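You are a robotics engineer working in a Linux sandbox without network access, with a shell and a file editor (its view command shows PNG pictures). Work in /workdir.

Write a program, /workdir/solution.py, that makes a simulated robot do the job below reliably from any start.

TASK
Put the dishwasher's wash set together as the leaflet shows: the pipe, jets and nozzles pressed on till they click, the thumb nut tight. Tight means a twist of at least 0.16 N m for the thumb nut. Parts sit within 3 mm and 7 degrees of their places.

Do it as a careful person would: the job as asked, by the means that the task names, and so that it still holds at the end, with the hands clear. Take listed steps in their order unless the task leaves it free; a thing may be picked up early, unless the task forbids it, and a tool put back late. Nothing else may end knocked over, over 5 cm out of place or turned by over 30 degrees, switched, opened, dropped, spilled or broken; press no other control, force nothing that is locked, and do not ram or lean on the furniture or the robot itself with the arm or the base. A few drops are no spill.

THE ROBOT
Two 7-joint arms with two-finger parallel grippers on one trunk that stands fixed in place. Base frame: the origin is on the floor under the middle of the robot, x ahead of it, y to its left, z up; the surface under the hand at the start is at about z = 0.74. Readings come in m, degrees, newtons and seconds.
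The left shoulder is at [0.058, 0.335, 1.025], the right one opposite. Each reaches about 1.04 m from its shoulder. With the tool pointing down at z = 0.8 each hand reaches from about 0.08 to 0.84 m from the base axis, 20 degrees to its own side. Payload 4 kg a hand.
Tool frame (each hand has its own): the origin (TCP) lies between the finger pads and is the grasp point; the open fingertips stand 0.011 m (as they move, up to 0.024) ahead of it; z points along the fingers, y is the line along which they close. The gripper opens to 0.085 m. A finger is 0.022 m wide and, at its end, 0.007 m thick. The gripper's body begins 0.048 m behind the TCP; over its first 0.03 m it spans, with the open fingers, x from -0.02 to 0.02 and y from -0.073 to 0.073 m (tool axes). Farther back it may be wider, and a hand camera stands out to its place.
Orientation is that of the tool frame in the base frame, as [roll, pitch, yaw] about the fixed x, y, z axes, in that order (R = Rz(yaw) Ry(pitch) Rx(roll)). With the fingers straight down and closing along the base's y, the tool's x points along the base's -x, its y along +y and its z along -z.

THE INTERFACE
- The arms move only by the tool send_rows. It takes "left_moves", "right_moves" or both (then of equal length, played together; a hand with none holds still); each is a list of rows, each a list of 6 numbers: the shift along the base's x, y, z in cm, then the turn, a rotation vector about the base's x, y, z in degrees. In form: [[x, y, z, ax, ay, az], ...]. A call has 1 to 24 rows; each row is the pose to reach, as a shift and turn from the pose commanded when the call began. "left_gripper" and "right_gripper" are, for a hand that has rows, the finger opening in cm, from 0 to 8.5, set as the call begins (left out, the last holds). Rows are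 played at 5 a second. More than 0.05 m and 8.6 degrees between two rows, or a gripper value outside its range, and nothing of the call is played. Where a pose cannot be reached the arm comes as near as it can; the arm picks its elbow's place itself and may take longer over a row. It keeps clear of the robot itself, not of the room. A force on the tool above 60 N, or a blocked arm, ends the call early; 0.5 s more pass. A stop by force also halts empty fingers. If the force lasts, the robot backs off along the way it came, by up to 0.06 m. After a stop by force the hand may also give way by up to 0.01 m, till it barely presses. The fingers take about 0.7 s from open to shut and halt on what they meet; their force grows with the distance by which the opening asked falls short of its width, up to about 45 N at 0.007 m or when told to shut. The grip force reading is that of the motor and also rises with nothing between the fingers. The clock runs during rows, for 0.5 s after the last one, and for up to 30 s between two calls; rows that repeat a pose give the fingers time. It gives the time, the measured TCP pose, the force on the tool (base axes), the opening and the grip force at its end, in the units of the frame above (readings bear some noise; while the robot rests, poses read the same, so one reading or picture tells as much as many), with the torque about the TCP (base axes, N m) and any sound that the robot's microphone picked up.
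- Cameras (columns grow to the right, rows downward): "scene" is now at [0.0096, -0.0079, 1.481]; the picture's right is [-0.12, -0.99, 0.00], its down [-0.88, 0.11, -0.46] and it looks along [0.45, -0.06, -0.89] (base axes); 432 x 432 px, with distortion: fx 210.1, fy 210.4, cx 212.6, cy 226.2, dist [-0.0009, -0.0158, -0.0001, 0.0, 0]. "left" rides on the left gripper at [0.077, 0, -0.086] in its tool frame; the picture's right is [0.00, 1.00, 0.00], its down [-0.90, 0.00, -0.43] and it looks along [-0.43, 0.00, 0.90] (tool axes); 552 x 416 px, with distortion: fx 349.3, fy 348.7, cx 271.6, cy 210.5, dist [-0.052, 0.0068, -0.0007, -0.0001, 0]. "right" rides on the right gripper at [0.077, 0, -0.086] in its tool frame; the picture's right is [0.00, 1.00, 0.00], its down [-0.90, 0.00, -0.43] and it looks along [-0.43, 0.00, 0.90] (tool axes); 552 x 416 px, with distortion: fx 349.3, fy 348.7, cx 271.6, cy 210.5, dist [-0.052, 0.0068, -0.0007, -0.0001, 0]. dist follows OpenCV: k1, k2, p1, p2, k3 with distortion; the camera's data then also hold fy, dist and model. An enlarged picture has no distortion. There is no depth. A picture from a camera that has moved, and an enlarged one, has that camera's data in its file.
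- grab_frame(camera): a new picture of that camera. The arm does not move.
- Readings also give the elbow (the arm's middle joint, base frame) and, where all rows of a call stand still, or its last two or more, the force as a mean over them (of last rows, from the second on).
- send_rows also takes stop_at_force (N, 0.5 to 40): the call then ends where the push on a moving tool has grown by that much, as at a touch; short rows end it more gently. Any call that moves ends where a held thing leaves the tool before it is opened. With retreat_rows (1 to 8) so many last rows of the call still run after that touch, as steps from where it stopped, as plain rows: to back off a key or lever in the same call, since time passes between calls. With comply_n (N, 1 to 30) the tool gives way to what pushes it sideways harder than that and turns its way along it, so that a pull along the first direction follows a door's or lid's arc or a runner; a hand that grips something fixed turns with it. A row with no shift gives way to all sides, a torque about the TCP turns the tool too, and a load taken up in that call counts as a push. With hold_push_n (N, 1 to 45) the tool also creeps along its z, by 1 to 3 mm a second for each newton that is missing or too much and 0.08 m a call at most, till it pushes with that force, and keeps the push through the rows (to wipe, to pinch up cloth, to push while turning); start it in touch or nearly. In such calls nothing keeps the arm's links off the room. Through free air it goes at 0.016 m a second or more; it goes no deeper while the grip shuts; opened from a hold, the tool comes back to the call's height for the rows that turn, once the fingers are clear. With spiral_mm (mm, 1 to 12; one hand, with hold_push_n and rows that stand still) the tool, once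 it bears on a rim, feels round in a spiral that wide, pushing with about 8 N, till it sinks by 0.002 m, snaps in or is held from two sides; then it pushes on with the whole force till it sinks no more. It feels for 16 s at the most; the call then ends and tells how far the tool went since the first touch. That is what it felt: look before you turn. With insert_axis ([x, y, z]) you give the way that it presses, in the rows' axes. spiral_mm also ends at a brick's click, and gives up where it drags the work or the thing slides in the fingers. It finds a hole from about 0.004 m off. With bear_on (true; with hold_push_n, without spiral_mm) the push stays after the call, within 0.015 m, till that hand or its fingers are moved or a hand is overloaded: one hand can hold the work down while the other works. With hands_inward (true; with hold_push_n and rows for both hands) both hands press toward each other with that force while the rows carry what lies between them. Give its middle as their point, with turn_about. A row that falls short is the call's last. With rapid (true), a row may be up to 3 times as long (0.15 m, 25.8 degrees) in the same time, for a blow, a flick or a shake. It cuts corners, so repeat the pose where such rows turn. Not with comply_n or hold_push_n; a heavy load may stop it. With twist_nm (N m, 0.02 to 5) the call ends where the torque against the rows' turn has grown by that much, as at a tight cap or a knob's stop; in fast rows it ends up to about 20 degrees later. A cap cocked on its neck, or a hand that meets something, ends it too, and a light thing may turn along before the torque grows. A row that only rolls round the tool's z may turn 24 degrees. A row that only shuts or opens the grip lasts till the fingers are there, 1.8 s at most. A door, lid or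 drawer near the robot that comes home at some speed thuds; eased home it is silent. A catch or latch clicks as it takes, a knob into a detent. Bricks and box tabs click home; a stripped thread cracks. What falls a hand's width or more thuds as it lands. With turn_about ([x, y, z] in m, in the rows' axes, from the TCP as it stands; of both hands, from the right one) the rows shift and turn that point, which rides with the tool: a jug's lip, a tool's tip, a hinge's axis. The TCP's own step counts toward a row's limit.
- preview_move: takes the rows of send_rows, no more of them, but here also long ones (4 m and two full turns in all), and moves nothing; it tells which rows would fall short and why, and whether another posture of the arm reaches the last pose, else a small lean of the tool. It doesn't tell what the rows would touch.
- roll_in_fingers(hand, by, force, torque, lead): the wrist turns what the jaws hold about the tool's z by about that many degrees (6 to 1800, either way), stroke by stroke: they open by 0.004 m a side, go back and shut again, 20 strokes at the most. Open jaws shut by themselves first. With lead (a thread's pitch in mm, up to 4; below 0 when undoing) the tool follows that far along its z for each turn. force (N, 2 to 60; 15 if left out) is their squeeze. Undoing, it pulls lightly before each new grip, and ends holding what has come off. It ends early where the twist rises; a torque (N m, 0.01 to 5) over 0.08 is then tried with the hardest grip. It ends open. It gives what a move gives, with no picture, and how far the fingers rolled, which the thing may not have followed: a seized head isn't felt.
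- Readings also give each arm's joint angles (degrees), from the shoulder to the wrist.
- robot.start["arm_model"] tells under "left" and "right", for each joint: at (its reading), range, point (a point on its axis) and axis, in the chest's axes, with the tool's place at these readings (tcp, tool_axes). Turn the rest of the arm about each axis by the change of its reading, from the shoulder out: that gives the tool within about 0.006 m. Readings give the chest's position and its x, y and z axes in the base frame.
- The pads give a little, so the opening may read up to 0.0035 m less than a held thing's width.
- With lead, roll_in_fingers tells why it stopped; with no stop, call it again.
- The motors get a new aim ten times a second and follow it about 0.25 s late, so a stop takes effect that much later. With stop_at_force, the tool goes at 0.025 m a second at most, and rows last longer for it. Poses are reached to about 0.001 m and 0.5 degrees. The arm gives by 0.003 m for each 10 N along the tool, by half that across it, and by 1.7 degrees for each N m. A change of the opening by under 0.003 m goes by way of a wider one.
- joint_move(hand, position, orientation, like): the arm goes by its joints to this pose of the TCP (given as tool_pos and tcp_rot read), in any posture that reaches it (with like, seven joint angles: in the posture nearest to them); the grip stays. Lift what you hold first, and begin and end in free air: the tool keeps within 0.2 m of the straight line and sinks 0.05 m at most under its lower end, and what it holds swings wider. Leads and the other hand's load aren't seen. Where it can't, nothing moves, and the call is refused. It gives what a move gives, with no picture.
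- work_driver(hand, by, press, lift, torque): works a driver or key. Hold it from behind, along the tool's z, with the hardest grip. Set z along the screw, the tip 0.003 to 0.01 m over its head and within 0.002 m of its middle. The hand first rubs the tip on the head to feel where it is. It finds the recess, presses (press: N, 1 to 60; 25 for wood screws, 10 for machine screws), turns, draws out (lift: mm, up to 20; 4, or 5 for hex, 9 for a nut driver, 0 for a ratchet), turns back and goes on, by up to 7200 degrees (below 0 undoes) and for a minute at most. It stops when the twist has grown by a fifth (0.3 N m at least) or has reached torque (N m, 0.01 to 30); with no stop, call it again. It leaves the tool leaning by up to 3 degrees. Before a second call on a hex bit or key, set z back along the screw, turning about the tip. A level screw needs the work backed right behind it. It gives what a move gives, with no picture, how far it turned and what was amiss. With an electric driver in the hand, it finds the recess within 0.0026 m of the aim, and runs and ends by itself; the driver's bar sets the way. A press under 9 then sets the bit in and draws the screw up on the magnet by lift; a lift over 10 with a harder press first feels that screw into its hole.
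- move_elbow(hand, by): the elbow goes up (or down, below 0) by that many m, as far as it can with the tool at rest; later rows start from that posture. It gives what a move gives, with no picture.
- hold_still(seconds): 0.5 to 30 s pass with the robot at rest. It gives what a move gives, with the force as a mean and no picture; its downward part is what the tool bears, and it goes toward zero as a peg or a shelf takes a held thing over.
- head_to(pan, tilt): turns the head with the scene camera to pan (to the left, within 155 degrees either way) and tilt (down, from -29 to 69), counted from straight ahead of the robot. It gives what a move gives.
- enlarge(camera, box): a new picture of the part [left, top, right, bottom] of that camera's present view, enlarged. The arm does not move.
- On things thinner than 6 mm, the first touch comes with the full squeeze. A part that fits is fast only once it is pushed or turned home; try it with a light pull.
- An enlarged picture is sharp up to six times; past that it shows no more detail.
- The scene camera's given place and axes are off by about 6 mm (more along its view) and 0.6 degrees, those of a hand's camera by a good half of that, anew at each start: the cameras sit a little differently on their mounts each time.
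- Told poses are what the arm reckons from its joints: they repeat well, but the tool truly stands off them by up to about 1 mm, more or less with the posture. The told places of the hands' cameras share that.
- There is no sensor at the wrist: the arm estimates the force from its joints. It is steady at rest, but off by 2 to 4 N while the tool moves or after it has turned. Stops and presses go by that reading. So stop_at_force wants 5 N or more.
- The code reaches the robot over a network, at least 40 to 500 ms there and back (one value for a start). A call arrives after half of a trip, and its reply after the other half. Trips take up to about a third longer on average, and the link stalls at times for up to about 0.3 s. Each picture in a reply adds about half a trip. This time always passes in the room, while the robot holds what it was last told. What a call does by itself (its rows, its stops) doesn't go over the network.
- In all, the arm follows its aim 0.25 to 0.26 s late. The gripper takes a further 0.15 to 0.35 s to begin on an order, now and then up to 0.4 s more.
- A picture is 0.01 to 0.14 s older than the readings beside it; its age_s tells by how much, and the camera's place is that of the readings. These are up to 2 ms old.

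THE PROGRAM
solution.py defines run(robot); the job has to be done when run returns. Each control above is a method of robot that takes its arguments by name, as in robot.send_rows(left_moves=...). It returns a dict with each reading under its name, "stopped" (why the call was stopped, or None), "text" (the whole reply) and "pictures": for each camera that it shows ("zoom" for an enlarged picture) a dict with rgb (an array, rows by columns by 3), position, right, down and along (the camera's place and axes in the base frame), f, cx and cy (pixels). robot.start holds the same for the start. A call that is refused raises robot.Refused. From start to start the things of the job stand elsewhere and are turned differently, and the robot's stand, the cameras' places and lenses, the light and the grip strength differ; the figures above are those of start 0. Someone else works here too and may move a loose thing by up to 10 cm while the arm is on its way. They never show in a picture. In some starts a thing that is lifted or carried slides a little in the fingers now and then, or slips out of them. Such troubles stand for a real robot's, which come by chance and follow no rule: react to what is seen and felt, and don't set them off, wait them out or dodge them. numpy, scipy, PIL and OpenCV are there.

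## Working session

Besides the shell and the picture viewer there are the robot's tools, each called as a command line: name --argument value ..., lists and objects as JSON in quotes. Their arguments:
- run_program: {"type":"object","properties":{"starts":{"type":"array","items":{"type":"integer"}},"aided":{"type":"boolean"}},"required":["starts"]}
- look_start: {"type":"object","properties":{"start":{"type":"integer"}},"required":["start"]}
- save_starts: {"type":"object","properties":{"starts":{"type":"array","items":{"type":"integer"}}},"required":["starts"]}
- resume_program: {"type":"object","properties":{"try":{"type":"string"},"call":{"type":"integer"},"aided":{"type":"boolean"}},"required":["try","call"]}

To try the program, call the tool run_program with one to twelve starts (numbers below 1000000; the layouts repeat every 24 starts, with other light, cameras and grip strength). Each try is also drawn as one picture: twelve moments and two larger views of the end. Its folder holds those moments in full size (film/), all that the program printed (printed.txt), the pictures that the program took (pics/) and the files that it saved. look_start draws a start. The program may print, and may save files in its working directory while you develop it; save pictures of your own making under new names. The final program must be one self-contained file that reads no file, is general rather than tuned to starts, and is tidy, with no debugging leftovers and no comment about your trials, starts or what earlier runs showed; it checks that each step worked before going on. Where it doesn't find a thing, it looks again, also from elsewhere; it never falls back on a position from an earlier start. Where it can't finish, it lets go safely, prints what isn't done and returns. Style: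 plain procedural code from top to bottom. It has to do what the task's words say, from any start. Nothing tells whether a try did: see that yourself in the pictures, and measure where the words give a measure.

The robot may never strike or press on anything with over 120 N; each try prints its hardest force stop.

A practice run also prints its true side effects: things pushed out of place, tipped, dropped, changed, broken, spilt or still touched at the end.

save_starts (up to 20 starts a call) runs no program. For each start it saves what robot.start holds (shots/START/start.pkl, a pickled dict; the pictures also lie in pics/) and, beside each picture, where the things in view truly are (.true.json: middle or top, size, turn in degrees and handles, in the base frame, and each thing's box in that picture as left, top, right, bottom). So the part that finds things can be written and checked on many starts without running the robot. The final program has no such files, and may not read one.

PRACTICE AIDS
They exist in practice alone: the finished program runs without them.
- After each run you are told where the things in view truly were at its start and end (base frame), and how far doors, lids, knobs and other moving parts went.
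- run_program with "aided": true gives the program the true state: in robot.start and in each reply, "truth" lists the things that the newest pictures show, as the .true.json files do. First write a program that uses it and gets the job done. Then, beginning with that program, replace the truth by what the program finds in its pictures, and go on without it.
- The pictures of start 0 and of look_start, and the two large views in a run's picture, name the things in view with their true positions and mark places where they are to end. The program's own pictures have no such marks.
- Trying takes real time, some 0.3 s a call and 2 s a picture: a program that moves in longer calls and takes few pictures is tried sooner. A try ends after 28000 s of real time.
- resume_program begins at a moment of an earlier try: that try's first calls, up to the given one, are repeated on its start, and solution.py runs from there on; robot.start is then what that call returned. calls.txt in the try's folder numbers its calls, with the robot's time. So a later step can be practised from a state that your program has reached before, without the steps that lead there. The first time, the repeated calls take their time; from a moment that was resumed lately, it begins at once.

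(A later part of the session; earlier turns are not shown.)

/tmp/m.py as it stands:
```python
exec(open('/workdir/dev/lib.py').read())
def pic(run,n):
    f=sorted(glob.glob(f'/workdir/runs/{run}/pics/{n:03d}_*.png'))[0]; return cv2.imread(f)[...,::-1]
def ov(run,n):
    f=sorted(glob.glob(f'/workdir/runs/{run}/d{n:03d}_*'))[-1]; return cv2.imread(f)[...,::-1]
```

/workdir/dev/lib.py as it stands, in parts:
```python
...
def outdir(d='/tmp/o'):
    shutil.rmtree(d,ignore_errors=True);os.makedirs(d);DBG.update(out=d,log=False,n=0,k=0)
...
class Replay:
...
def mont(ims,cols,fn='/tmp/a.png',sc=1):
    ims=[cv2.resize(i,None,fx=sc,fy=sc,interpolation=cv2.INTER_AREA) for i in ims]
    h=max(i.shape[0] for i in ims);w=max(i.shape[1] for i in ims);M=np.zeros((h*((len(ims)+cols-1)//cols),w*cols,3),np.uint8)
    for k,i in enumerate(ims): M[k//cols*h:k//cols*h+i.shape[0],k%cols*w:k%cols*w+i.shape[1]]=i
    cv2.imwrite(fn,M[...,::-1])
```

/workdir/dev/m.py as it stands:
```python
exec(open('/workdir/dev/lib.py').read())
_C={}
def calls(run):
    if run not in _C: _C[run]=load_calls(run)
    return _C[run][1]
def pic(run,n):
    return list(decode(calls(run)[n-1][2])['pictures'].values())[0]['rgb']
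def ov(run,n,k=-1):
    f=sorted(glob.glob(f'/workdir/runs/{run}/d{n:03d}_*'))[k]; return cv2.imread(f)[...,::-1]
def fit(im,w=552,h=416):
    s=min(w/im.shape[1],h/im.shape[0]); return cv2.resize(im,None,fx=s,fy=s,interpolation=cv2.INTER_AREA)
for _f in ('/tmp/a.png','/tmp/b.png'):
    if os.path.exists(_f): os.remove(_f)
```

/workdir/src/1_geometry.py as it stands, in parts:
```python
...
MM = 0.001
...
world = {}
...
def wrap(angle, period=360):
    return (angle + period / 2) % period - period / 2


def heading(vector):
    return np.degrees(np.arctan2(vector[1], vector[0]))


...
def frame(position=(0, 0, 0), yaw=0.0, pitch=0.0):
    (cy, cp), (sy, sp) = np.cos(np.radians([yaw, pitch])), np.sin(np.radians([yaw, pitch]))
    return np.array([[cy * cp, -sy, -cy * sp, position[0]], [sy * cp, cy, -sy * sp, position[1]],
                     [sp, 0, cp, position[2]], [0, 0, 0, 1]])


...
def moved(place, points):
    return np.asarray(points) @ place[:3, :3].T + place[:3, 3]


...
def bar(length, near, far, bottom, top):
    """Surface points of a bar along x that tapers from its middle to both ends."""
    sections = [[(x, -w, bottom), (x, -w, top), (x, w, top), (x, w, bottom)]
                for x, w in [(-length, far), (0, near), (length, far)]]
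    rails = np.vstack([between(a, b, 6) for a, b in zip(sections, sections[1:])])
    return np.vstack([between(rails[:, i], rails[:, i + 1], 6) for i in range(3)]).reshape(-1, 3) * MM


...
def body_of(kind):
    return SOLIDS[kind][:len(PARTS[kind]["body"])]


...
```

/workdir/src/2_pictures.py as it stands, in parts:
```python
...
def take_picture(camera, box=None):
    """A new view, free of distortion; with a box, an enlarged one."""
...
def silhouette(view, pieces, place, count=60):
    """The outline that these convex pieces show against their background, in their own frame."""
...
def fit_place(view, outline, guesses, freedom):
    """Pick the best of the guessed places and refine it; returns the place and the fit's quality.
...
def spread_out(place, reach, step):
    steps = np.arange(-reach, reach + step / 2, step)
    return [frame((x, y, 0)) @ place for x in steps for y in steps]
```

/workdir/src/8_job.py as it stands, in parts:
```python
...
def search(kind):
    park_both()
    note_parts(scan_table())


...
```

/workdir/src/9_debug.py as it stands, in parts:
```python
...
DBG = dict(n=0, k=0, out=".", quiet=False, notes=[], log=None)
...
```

View /tmp/a.png

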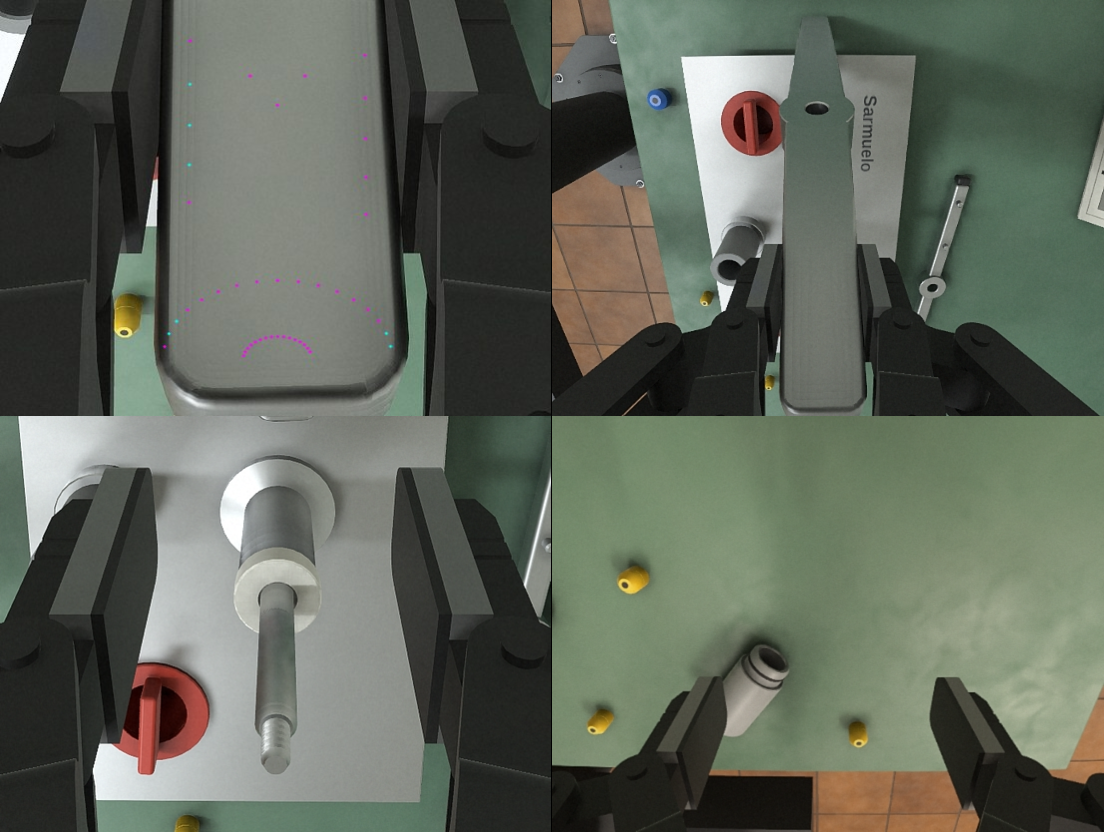

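```bash
cd /workdir; sed -n 40,62p runs/019_start28/calls.txt | cut -c1-160; grep -n "plan" runs/018_start33/log.txt | head -12 | cut -c1-160; ls runs/019_start28/film; cat > /tmp/t.py <<'E'
exec(open('/workdir/dev/m.py').read())
fs=sorted(glob.glob('/workdir/runs/019_start28/film/*'))
mont([fit(cv2.imread(f)[...,::-1],560,420) for f in fs[-6:]],3)
E
python /tmp/t.py
```

```text
40 78.2 s grab_frame
41 81.6 s send_rows
42 82.8 s send_rows
43 84.1 s send_rows
44 84.3 s enlarge
45 89.0 s send_rows
46 92.8 s send_rows
47 96.2 s send_rows
48 96.4 s grab_frame
49 97.1 s enlarge
50 101.2 s send_rows
51 102.5 s send_rows
52 103.8 s send_rows
53 106.7 s send_rows
54 106.8 s enlarge
55 107.6 s grab_frame
56 111.1 s send_rows
57 112.8 s send_rows
58 114.0 s send_rows
59 114.2 s enlarge
60 119.7 s send_rows
61 119.8 s grab_frame
62 122.6 s send_rows
37:27 52 plan left  1.92 0.009 [771.7 347.1 808.2 y4 t10] [525.6 139.3 822.2 y-89 t10] 0
50:40 84 plan right  5.2 0.055 [855.0 -352.3 793.6 y-12 t20] [528.8 -82.6 807.6 y11 t20] 0.008
64:54 113 plan right  0.759 0.034 [606.7 -180.8 797.4 y90 t0] [510.1 27.3 847.9 y136 t0] 0
77:67 138 plan left  2.54 0.032 [743.7 173.6 767.5 y-135 t-20] [585.6 27.5 885.5 y-149 t-20] 0.02
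91:81 170 plan left  7.01 0.0261 [693.6 238.8 770.0 y0 t0] [586.0 124.0 898.1 y91 t0] 0
97:89 188 plan left  6.81 0.0261 [695.0 240.4 770.0 y0 t0] [586.0 124.0 898.1 y91 t0] 0
103:96 200 plan left  6.8 0.0261 [695.0 242.0 770.0 y1 t0] [586.0 124.0 898.1 y91 t0] 0
109:103 212 plan left  6.79 0.0261 [695.1 242.6 770.0 y1 t0] [586.0 124.0 898.1 y91 t0] 0
115:110 225 plan left  6.78 0.0261 [695.2 243.8 770.0 y2 t0] [586.0 124.0 898.1 y91 t0] 0
121:117 238 plan left  6.78 0.0261 [695.2 244.1 770.0 y2 t0] [586.0 124.0 898.1 y91 t0] 0
127:124 249 plan left  6.78 0.0261 [694.9 244.8 770.0 y2 t0] [586.0 124.0 898.1 y91 t0] 0
133:131 261 plan left  6.78 0.0261 [694.8 245.6 770.0 y2 t0] [586.0 124.0 898.1 y91 t0] 0
00_0s.png
01_5s.png
02_24s.png
03_40s.png
04_61s.png
05_77s.png
06_96s.png
07_111s.png
08_123s.png
09_132s.png
10_145s.png
11_152s.png
```

View /tmp/a.png

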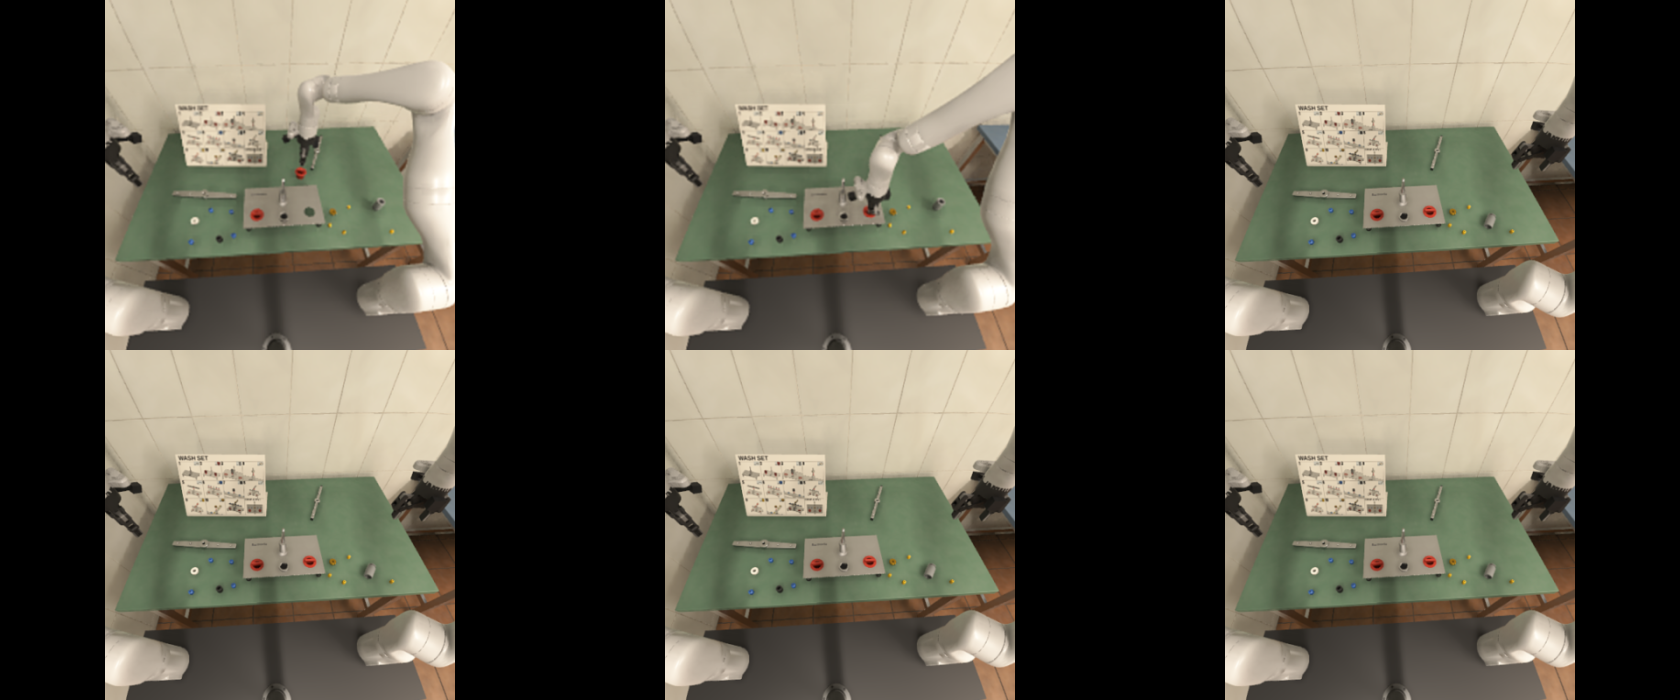

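```bash
cd /workdir; cat > dev/drops.py <<'E'
exec(open('/workdir/dev/m.py').read())
def load_drop(f):
    d=pickle.load(open(f,'rb'));run=f.split('/')[-2]
    start=pickle.load(open(f'/workdir/runs/{run}/calls.pkl','rb'))
    world.clear();world.update(d['world'],robot=Replay(start,[]),reading=start)
    d['views']=[dict(v,rgb=cv2.imdecode(np.frombuffer(v['rgb'],np.uint8),1)) for v in d['views']]
    return d
DROPS=sorted(glob.glob('/workdir/runs/*/drop*.pkl'))
E
cat > /tmp/t.py <<'E'
exec(open('/workdir/dev/drops.py').read())
ims=[]
for i,f in enumerate(DROPS):
    d=load_drop(f);kind,index,new=d['tag']
    print(i,f[14:],kind,len(d['views']),[(np.round(moved(np.linalg.inv(world['plate']),t['centre'])*1000).tolist(),t['tilt']) for t in new])
    if kind in('ring','pipe','spacer','basket'): ims+=[d['views'][2]['rgb'],d['views'][-2]['rgb']]
mont([fit(i,400,300) for i in ims],4)
E
python /tmp/t.py
```

```text
0 019_start29/drop065.pkl basket 9 [([-37.0, -171.0, -23.0], 142)]
1 019_start29/drop100.pkl basket 9 [([111.0, -39.0, -6.0], 0)]
2 019_start29/drop135.pkl pipe 9 [([-32.0, -73.0, 33.0], 0)]
3 019_start29/drop170.pkl ring 9 [([-82.0, -39.0, 7.0], 0)]
4 019_start30/drop088.pkl pipe 9 [([176.0, -124.0, -35.0], 90)]
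5 019_start30/drop120.pkl ring 9 [([-70.0, 31.0, 4.0], 180)]
6 019_start30/drop152.pkl wash arm 9 [([-54.0, 126.0, -39.0], 0)]
7 019_start31/drop126.pkl jet 5 [([49.0, 69.0, -41.0], 90)]
8 019_start31/drop160.pkl jet 9 [([38.0, 89.0, 8.0], 0)]
9 019_start31/drop195.pkl jet 9 [([-142.0, -8.0, 10.0], 137)]
10 019_start31/drop229.pkl jet 9 [([-152.0, -37.0, 8.0], 0)]
11 019_start31/drop263.pkl spacer 9 [([-46.0, 112.0, -38.0], 180)]
12 019_start31/drop297.pkl rinse arm 9 [([76.0, 138.0, -6.0], 161)]
13 019_start33/drop135.pkl jet 9 [([-150.0, -10.0, 10.0], 90), ([-306.0, -10.0, -41.0], 0)]
14 019_start33/drop168.pkl jet 9 [([65.0, 19.0, 9.0], 0), ([-306.0, -10.0, -41.0], 0)]
15 019_start33/drop230.pkl jet 5 [([1336.0, 226.0, -779.0], 137), ([-149.0, -20.0, 10.0], 90)]
16 019_start33/drop263.pkl spacer 9 [([-431.0, 204.0, -38.0], 90)]
17 019_start33/drop294.pkl rinse arm 8 [([29.0, 90.0, 11.0], 0)]
18 019_start35/drop209.pkl nozzle 9 [([-121.0, 90.0, 7.0], 90)]
19 019_start35/drop241.pkl nozzle 9 [([-38.0, 77.0, 7.0], 90)]
20 019_start35/drop274.pkl nozzle 9 [([1.0, -93.0, 156.0], 2)]
```

View /tmp/a.png

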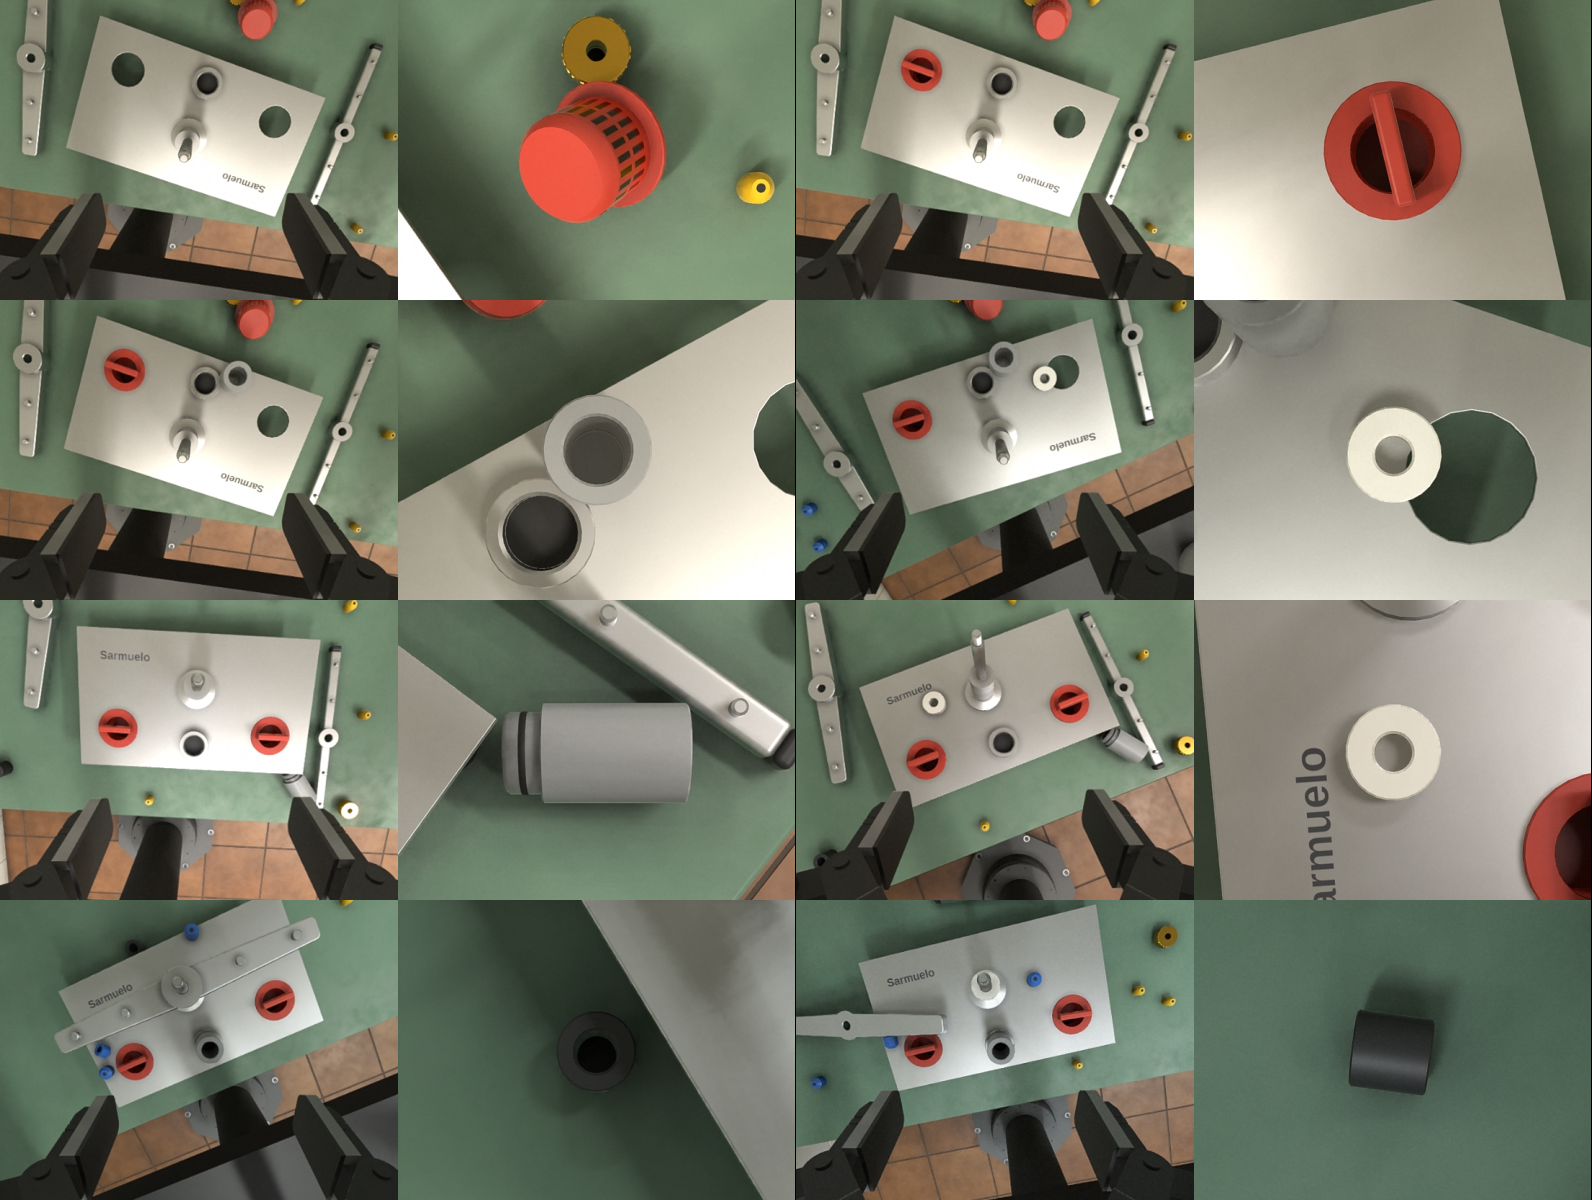

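```bash
cd /workdir; cat > /tmp/t.py <<'E'
exec(open('/workdir/dev/drops.py').read())
ims=[]
for i in (9,13,18,19):
    d=load_drop(DROPS[i]);ims+=[d['views'][k]['rgb'][108:308,143:409] for k in(-4,-2)]
r='019_start33'
ims+=[ov(r,44),ov(r,50),ov(r,55),ov(r,60)]
mont([fit(i,400,300) for i in ims],4)
E
python /tmp/t.py; grep -h "basket" runs/018_start32/log.txt | grep -v seen | cut -c1-150;  grep -h "plan" runs/018_start32/log.txt | head -3
```

```text
0 0 ===== ('basket', 0)
31 56 measured basket <617.1 455.7 742.3 y105.1 t0.0> 0.962
36 66 held basket (0.428 0.369 0.656) -0.757 0.9
41 72 seated basket <-0.2 0.2 1.0 y0.1 t0.0> 0.888
41 72 ===== ('basket', 1)
44 78 measured basket <748.3 152.1 742.3 y-111.8 t0.0> 0.818
49 90 held basket (0.296 -0.266 0.632) -0.0052 0.727
54 96 seated basket <0.5 -0.3 1.2 y0.6 t0.0> 0.78
28 46 plan left  0.935 0.009 [616.2 453.3 808.9 y104 t0] [499.7 269.8 822.9 y90 t0] 0
41 72 plan left  3.89 0.055 [745.8 151.9 794.9 y-8 t10] [498.9 49.6 808.9 y10 t10] 0.008
54 96 plan left  0.613 0.034 [429.7 -76.6 799.6 y30 t0] [481.7 159.8 850.1 y45 t0] 0
```

View /tmp/a.png

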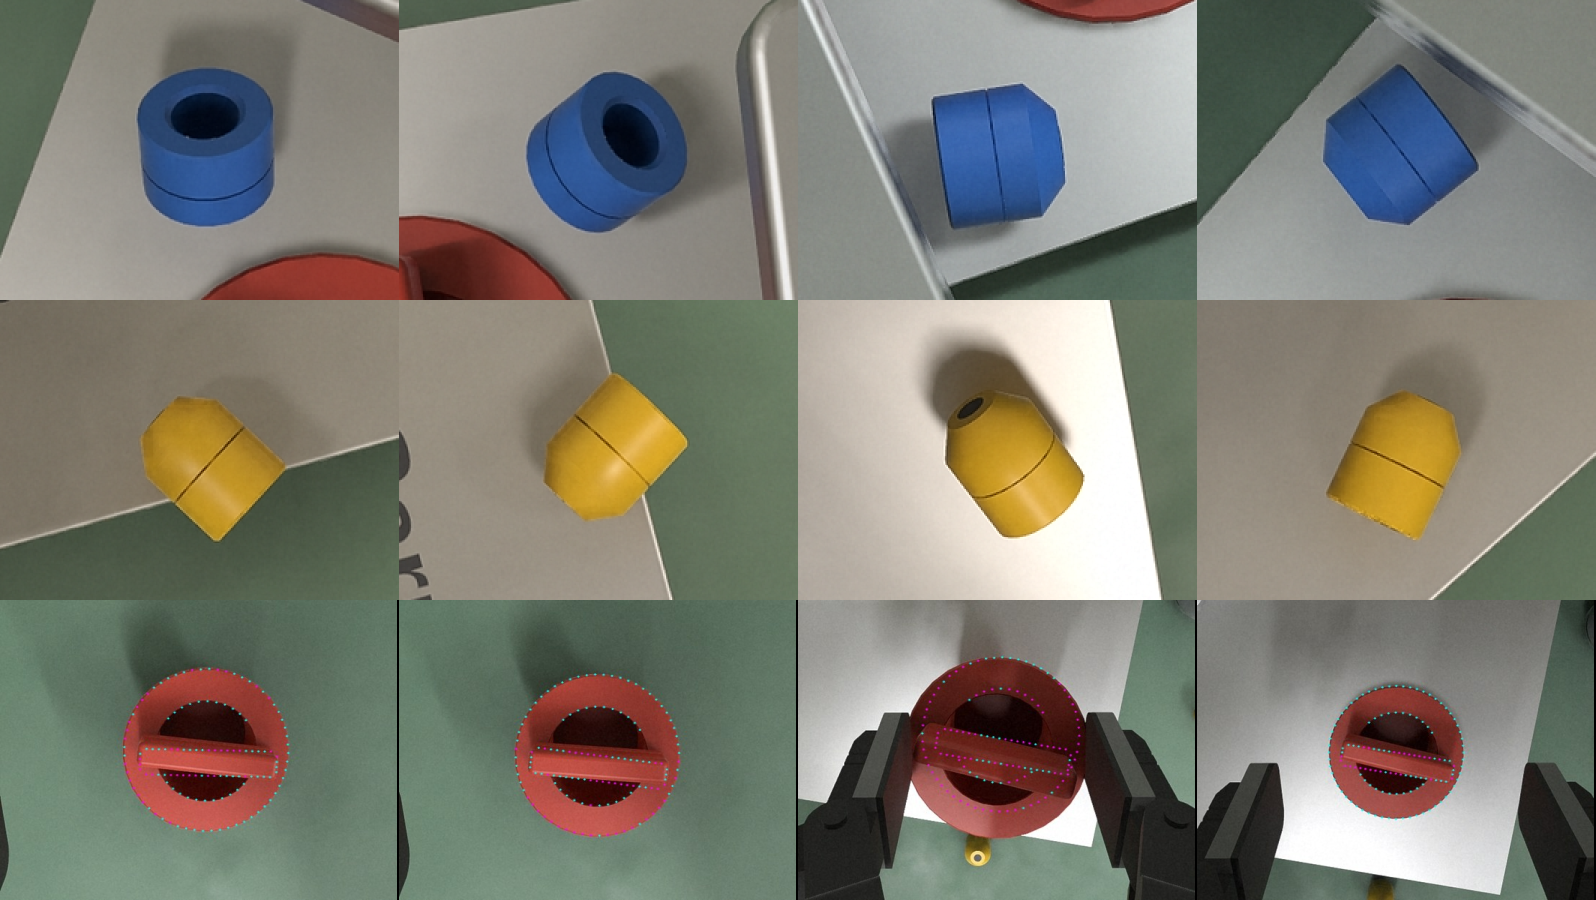

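```bash
cd /workdir; ls shots | tr '\n' ' '; python - <<'E'
import json,glob
f=sorted(glob.glob('/workdir/shots/9/**/*scene*.true.json',recursive=True))[0];t=json.load(open(f));print(f,[x for x in (t['things'] if isinstance(t,dict) else t) if 'basket' in x['name']])
E
cat >> dev/m.py <<'E'
import re
def at_call(run,n):
    """world as at the last state before call n, with the robot about to replay call n"""
    calls(run);start,C=_C[run]
    st=[f for f in sorted(glob.glob(f'/workdir/runs/{run}/state*.pkl')) if int(f[-7:-4])>0]
    f=([f for f in st if int(f[-7:-4])<n] or st[:1])[-1]
    world.clear();world.update(pickle.load(open(f,'rb')));rb=Replay(start,C);rb.i=n-1
    world.update(robot=rb,reading=[c[2] for c in C[:n] if 'left_tool_pos' in c[2]][-1]);DBG.update(log=False,n=n-1)
def view_at(run,n):
    at_call(run,n);a=calls(run)[n-1][1];return take_picture(a['camera'],a.get('box'))
def logged(pattern,runs):
    for run in runs:
        for l in open(f'/workdir/runs/{run}/log.txt'):
            if re.search(pattern,l): yield run,int(l.split()[0]),l.strip()
def parse_place(l):
    x,y,z,yaw=map(float,re.search(r'<(\S+) (\S+) (\S+) y(\S+)',l).groups());return frame(np.array([x,y,z])*MM,yaw)
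def runs_like(*p): return [os.path.basename(d) for q in p for d in sorted(glob.glob('/workdir/runs/'+q+'*'))]
outdir()
E
```

```text
0 1 10 11 2 3 4 5 6 7 8 9 /workdir/shots/9/pics/000_scene.true.json [{'name': 'filter basket', 'centre': [0.776, 0.348, 0.768], 'size': [0.056, 0.053, 0.056], 'yaw': -174.0, 'tilt': 0, 'foot_top_z': [0.74, 0.796], 'box': [153, 153, 164, 167]}, {'name': 'filter basket', 'centre': [0.858, -0.355, 0.768], 'size': [0.056, 0.053, 0.056], 'yaw': 68.0, 'tilt': 0, 'foot_top_z': [0.74, 0.796], 'box': [302, 159, 313, 167]}]
```

```bash
cd /workdir; cat > /tmp/t.py <<'E'
exec(open('/workdir/dev/m.py').read())
DBG['quiet']=True
data=[]
for run,n,l in logged(r' measured basket',runs_like('018','019')):
    p=parse_place(l);lay=int(run.split('start')[1])%24
    T=[x for f in glob.glob(f'/workdir/shots/{lay}/pics/*.true.json') for x in (lambda t:t['things'] if isinstance(t,dict) else t)(json.load(open(f))) if 'basket' in x['name'] and np.linalg.norm(np.array(x['centre'][:2])-p[:2,3])<.005]
    if T: data.append((run,n,view_at(run,n),p,T[0]['yaw']))
def handle(L,w,b,top):
    return np.vstack([bar(L,w,w,38,top-b),bar(L-b,w-b,w-b,top-b,top)])
def trial(par,verbose=False):
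    out=[]
    for run,n,v,p,yaw in data:
        q=p
        for _ in range(2):
            o=np.vstack([silhouette(v,body_of('basket'),q),silhouette(v,[handle(*par)],q)])
            q,qual=fit_place(v,o,[g@frame(yaw=y) for g in spread_out(q,.001,.0005) for y in range(-14,15)],[.002,.002,0,0,0,3])
        out.append((wrap(heading(p[:,0])-yaw,180),wrap(heading(q[:,0])-yaw,180),qual))
    out=np.array(out);print(par,'old',np.abs(out[:,0]).max().round(1),'new rms %.2f max %.1f q %.3f minq %.2f'%(np.sqrt((out[:,1]**2).mean()),np.abs(out[:,1]).max(),out[:,2].mean(),out[:,2].min()))
    if verbose: print(out.round(1).T)
print(len(data))
trial((21,4.5,1.5,56),True)
for par in [(22,4.5,1.5,56),(21,4.5,1,56),(21,4.5,2,56),(21,4,1.5,56),(21,5,1.5,56),(21,4.5,1.5,55),(20,4.5,1.5,56)]: trial(par)
E
python /tmp/t.py
```

```text
41
(21, 4.5, 1.5, 56) old 6.8 new rms 2.24 max 4.8 q 0.679 minq 0.51
[[ 0.1 -0.4 -0.4  0.1  0.3 -0.2  0.3  0.   0.2  0.8  0.  -0.5  0.5  0.4  0.2 -0.2  0.1 -6.8  0.1 -5.7  0.4  0.1 -0.1 -0.5 -0.1  0.3  0.   0.4  0.6 -0.2 -0.3  0.3  0.3 -0.2 -0.3  0.2  4.6 -6.7 -4.
   0.2  0.1]
 [-1.8  1.1 -2.  -1.6  2.  -1.8 -1.2 -1.4  2.1  2.1  1.3  0.2  1.9  2.   0.8 -1.3 -1.7 -4.7 -1.5 -4.1 -1.4  2.1  2.2  1.4  1.9  1.9  1.6  2.2 -0.9  1.3  1.5  2.2  1.9  1.1 -1.3 -1.4 -4.8 -4.4 -4.7
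   1.9 -2. ]
 [ 0.7  0.7  0.7  0.7  0.6  0.7  0.7  0.7  0.7  0.7  0.7  0.6  0.7  0.7  0.7  0.7  0.7  0.7  0.8  0.5  0.7  0.8  0.8  0.6  0.7  0.7  0.7  0.7  0.7  0.7  0.8  0.6  0.7  0.7  0.7  0.8  0.6  0.6  0.6
   0.6  0.7]]
(22, 4.5, 1.5, 56) old 6.8 new rms 2.51 max 5.8 q 0.667 minq 0.57
(21, 4.5, 1, 56) old 6.8 new rms 2.32 max 5.1 q 0.685 minq 0.53
(21, 4.5, 2, 56) old 6.8 new rms 2.15 max 4.8 q 0.683 minq 0.57
(21, 4, 1.5, 56) old 6.8 new rms 0.48 max 1.8 q 0.876 minq 0.65
(21, 5, 1.5, 56) old 6.8 new rms 4.66 max 7.8 q 0.623 minq 0.48
(21, 4.5, 1.5, 55) old 6.8 new rms 2.04 max 4.5 q 0.684 minq 0.56
(20, 4.5, 1.5, 56) old 6.8 new rms 2.18 max 5.0 q 0.663 minq 0.47
```

```bash
cd /workdir; sed -i '/^trial((21/,$d' /tmp/t.py; cat >> /tmp/t.py <<'E'
for par in [(22,4,1.5,56),(21.5,4,1.2,56),(22,4,1,56),(22,4,.7,56),(22,3.8,1,56),(22,4,1,55.5),(22.5,4,1,56)]: trial(par)
E
python /tmp/t.py
```

```text
41
(22, 4, 1.5, 56) old 6.8 new rms 0.43 max 1.7 q 0.850 minq 0.61
(21.5, 4, 1.2, 56) old 6.8 new rms 0.68 max 3.3 q 0.869 minq 0.58
(22, 4, 1, 56) old 6.8 new rms 0.57 max 2.0 q 0.835 minq 0.60
(22, 4, 0.7, 56) old 6.8 new rms 0.72 max 3.0 q 0.833 minq 0.60
(22, 3.8, 1, 56) old 6.8 new rms 0.46 max 1.1 q 0.765 minq 0.68
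(22, 4, 1, 55.5) old 6.8 new rms 0.43 max 1.7 q 0.850 minq 0.61
(22.5, 4, 1, 56) old 6.8 new rms 0.60 max 2.6 q 0.828 minq 0.60
```

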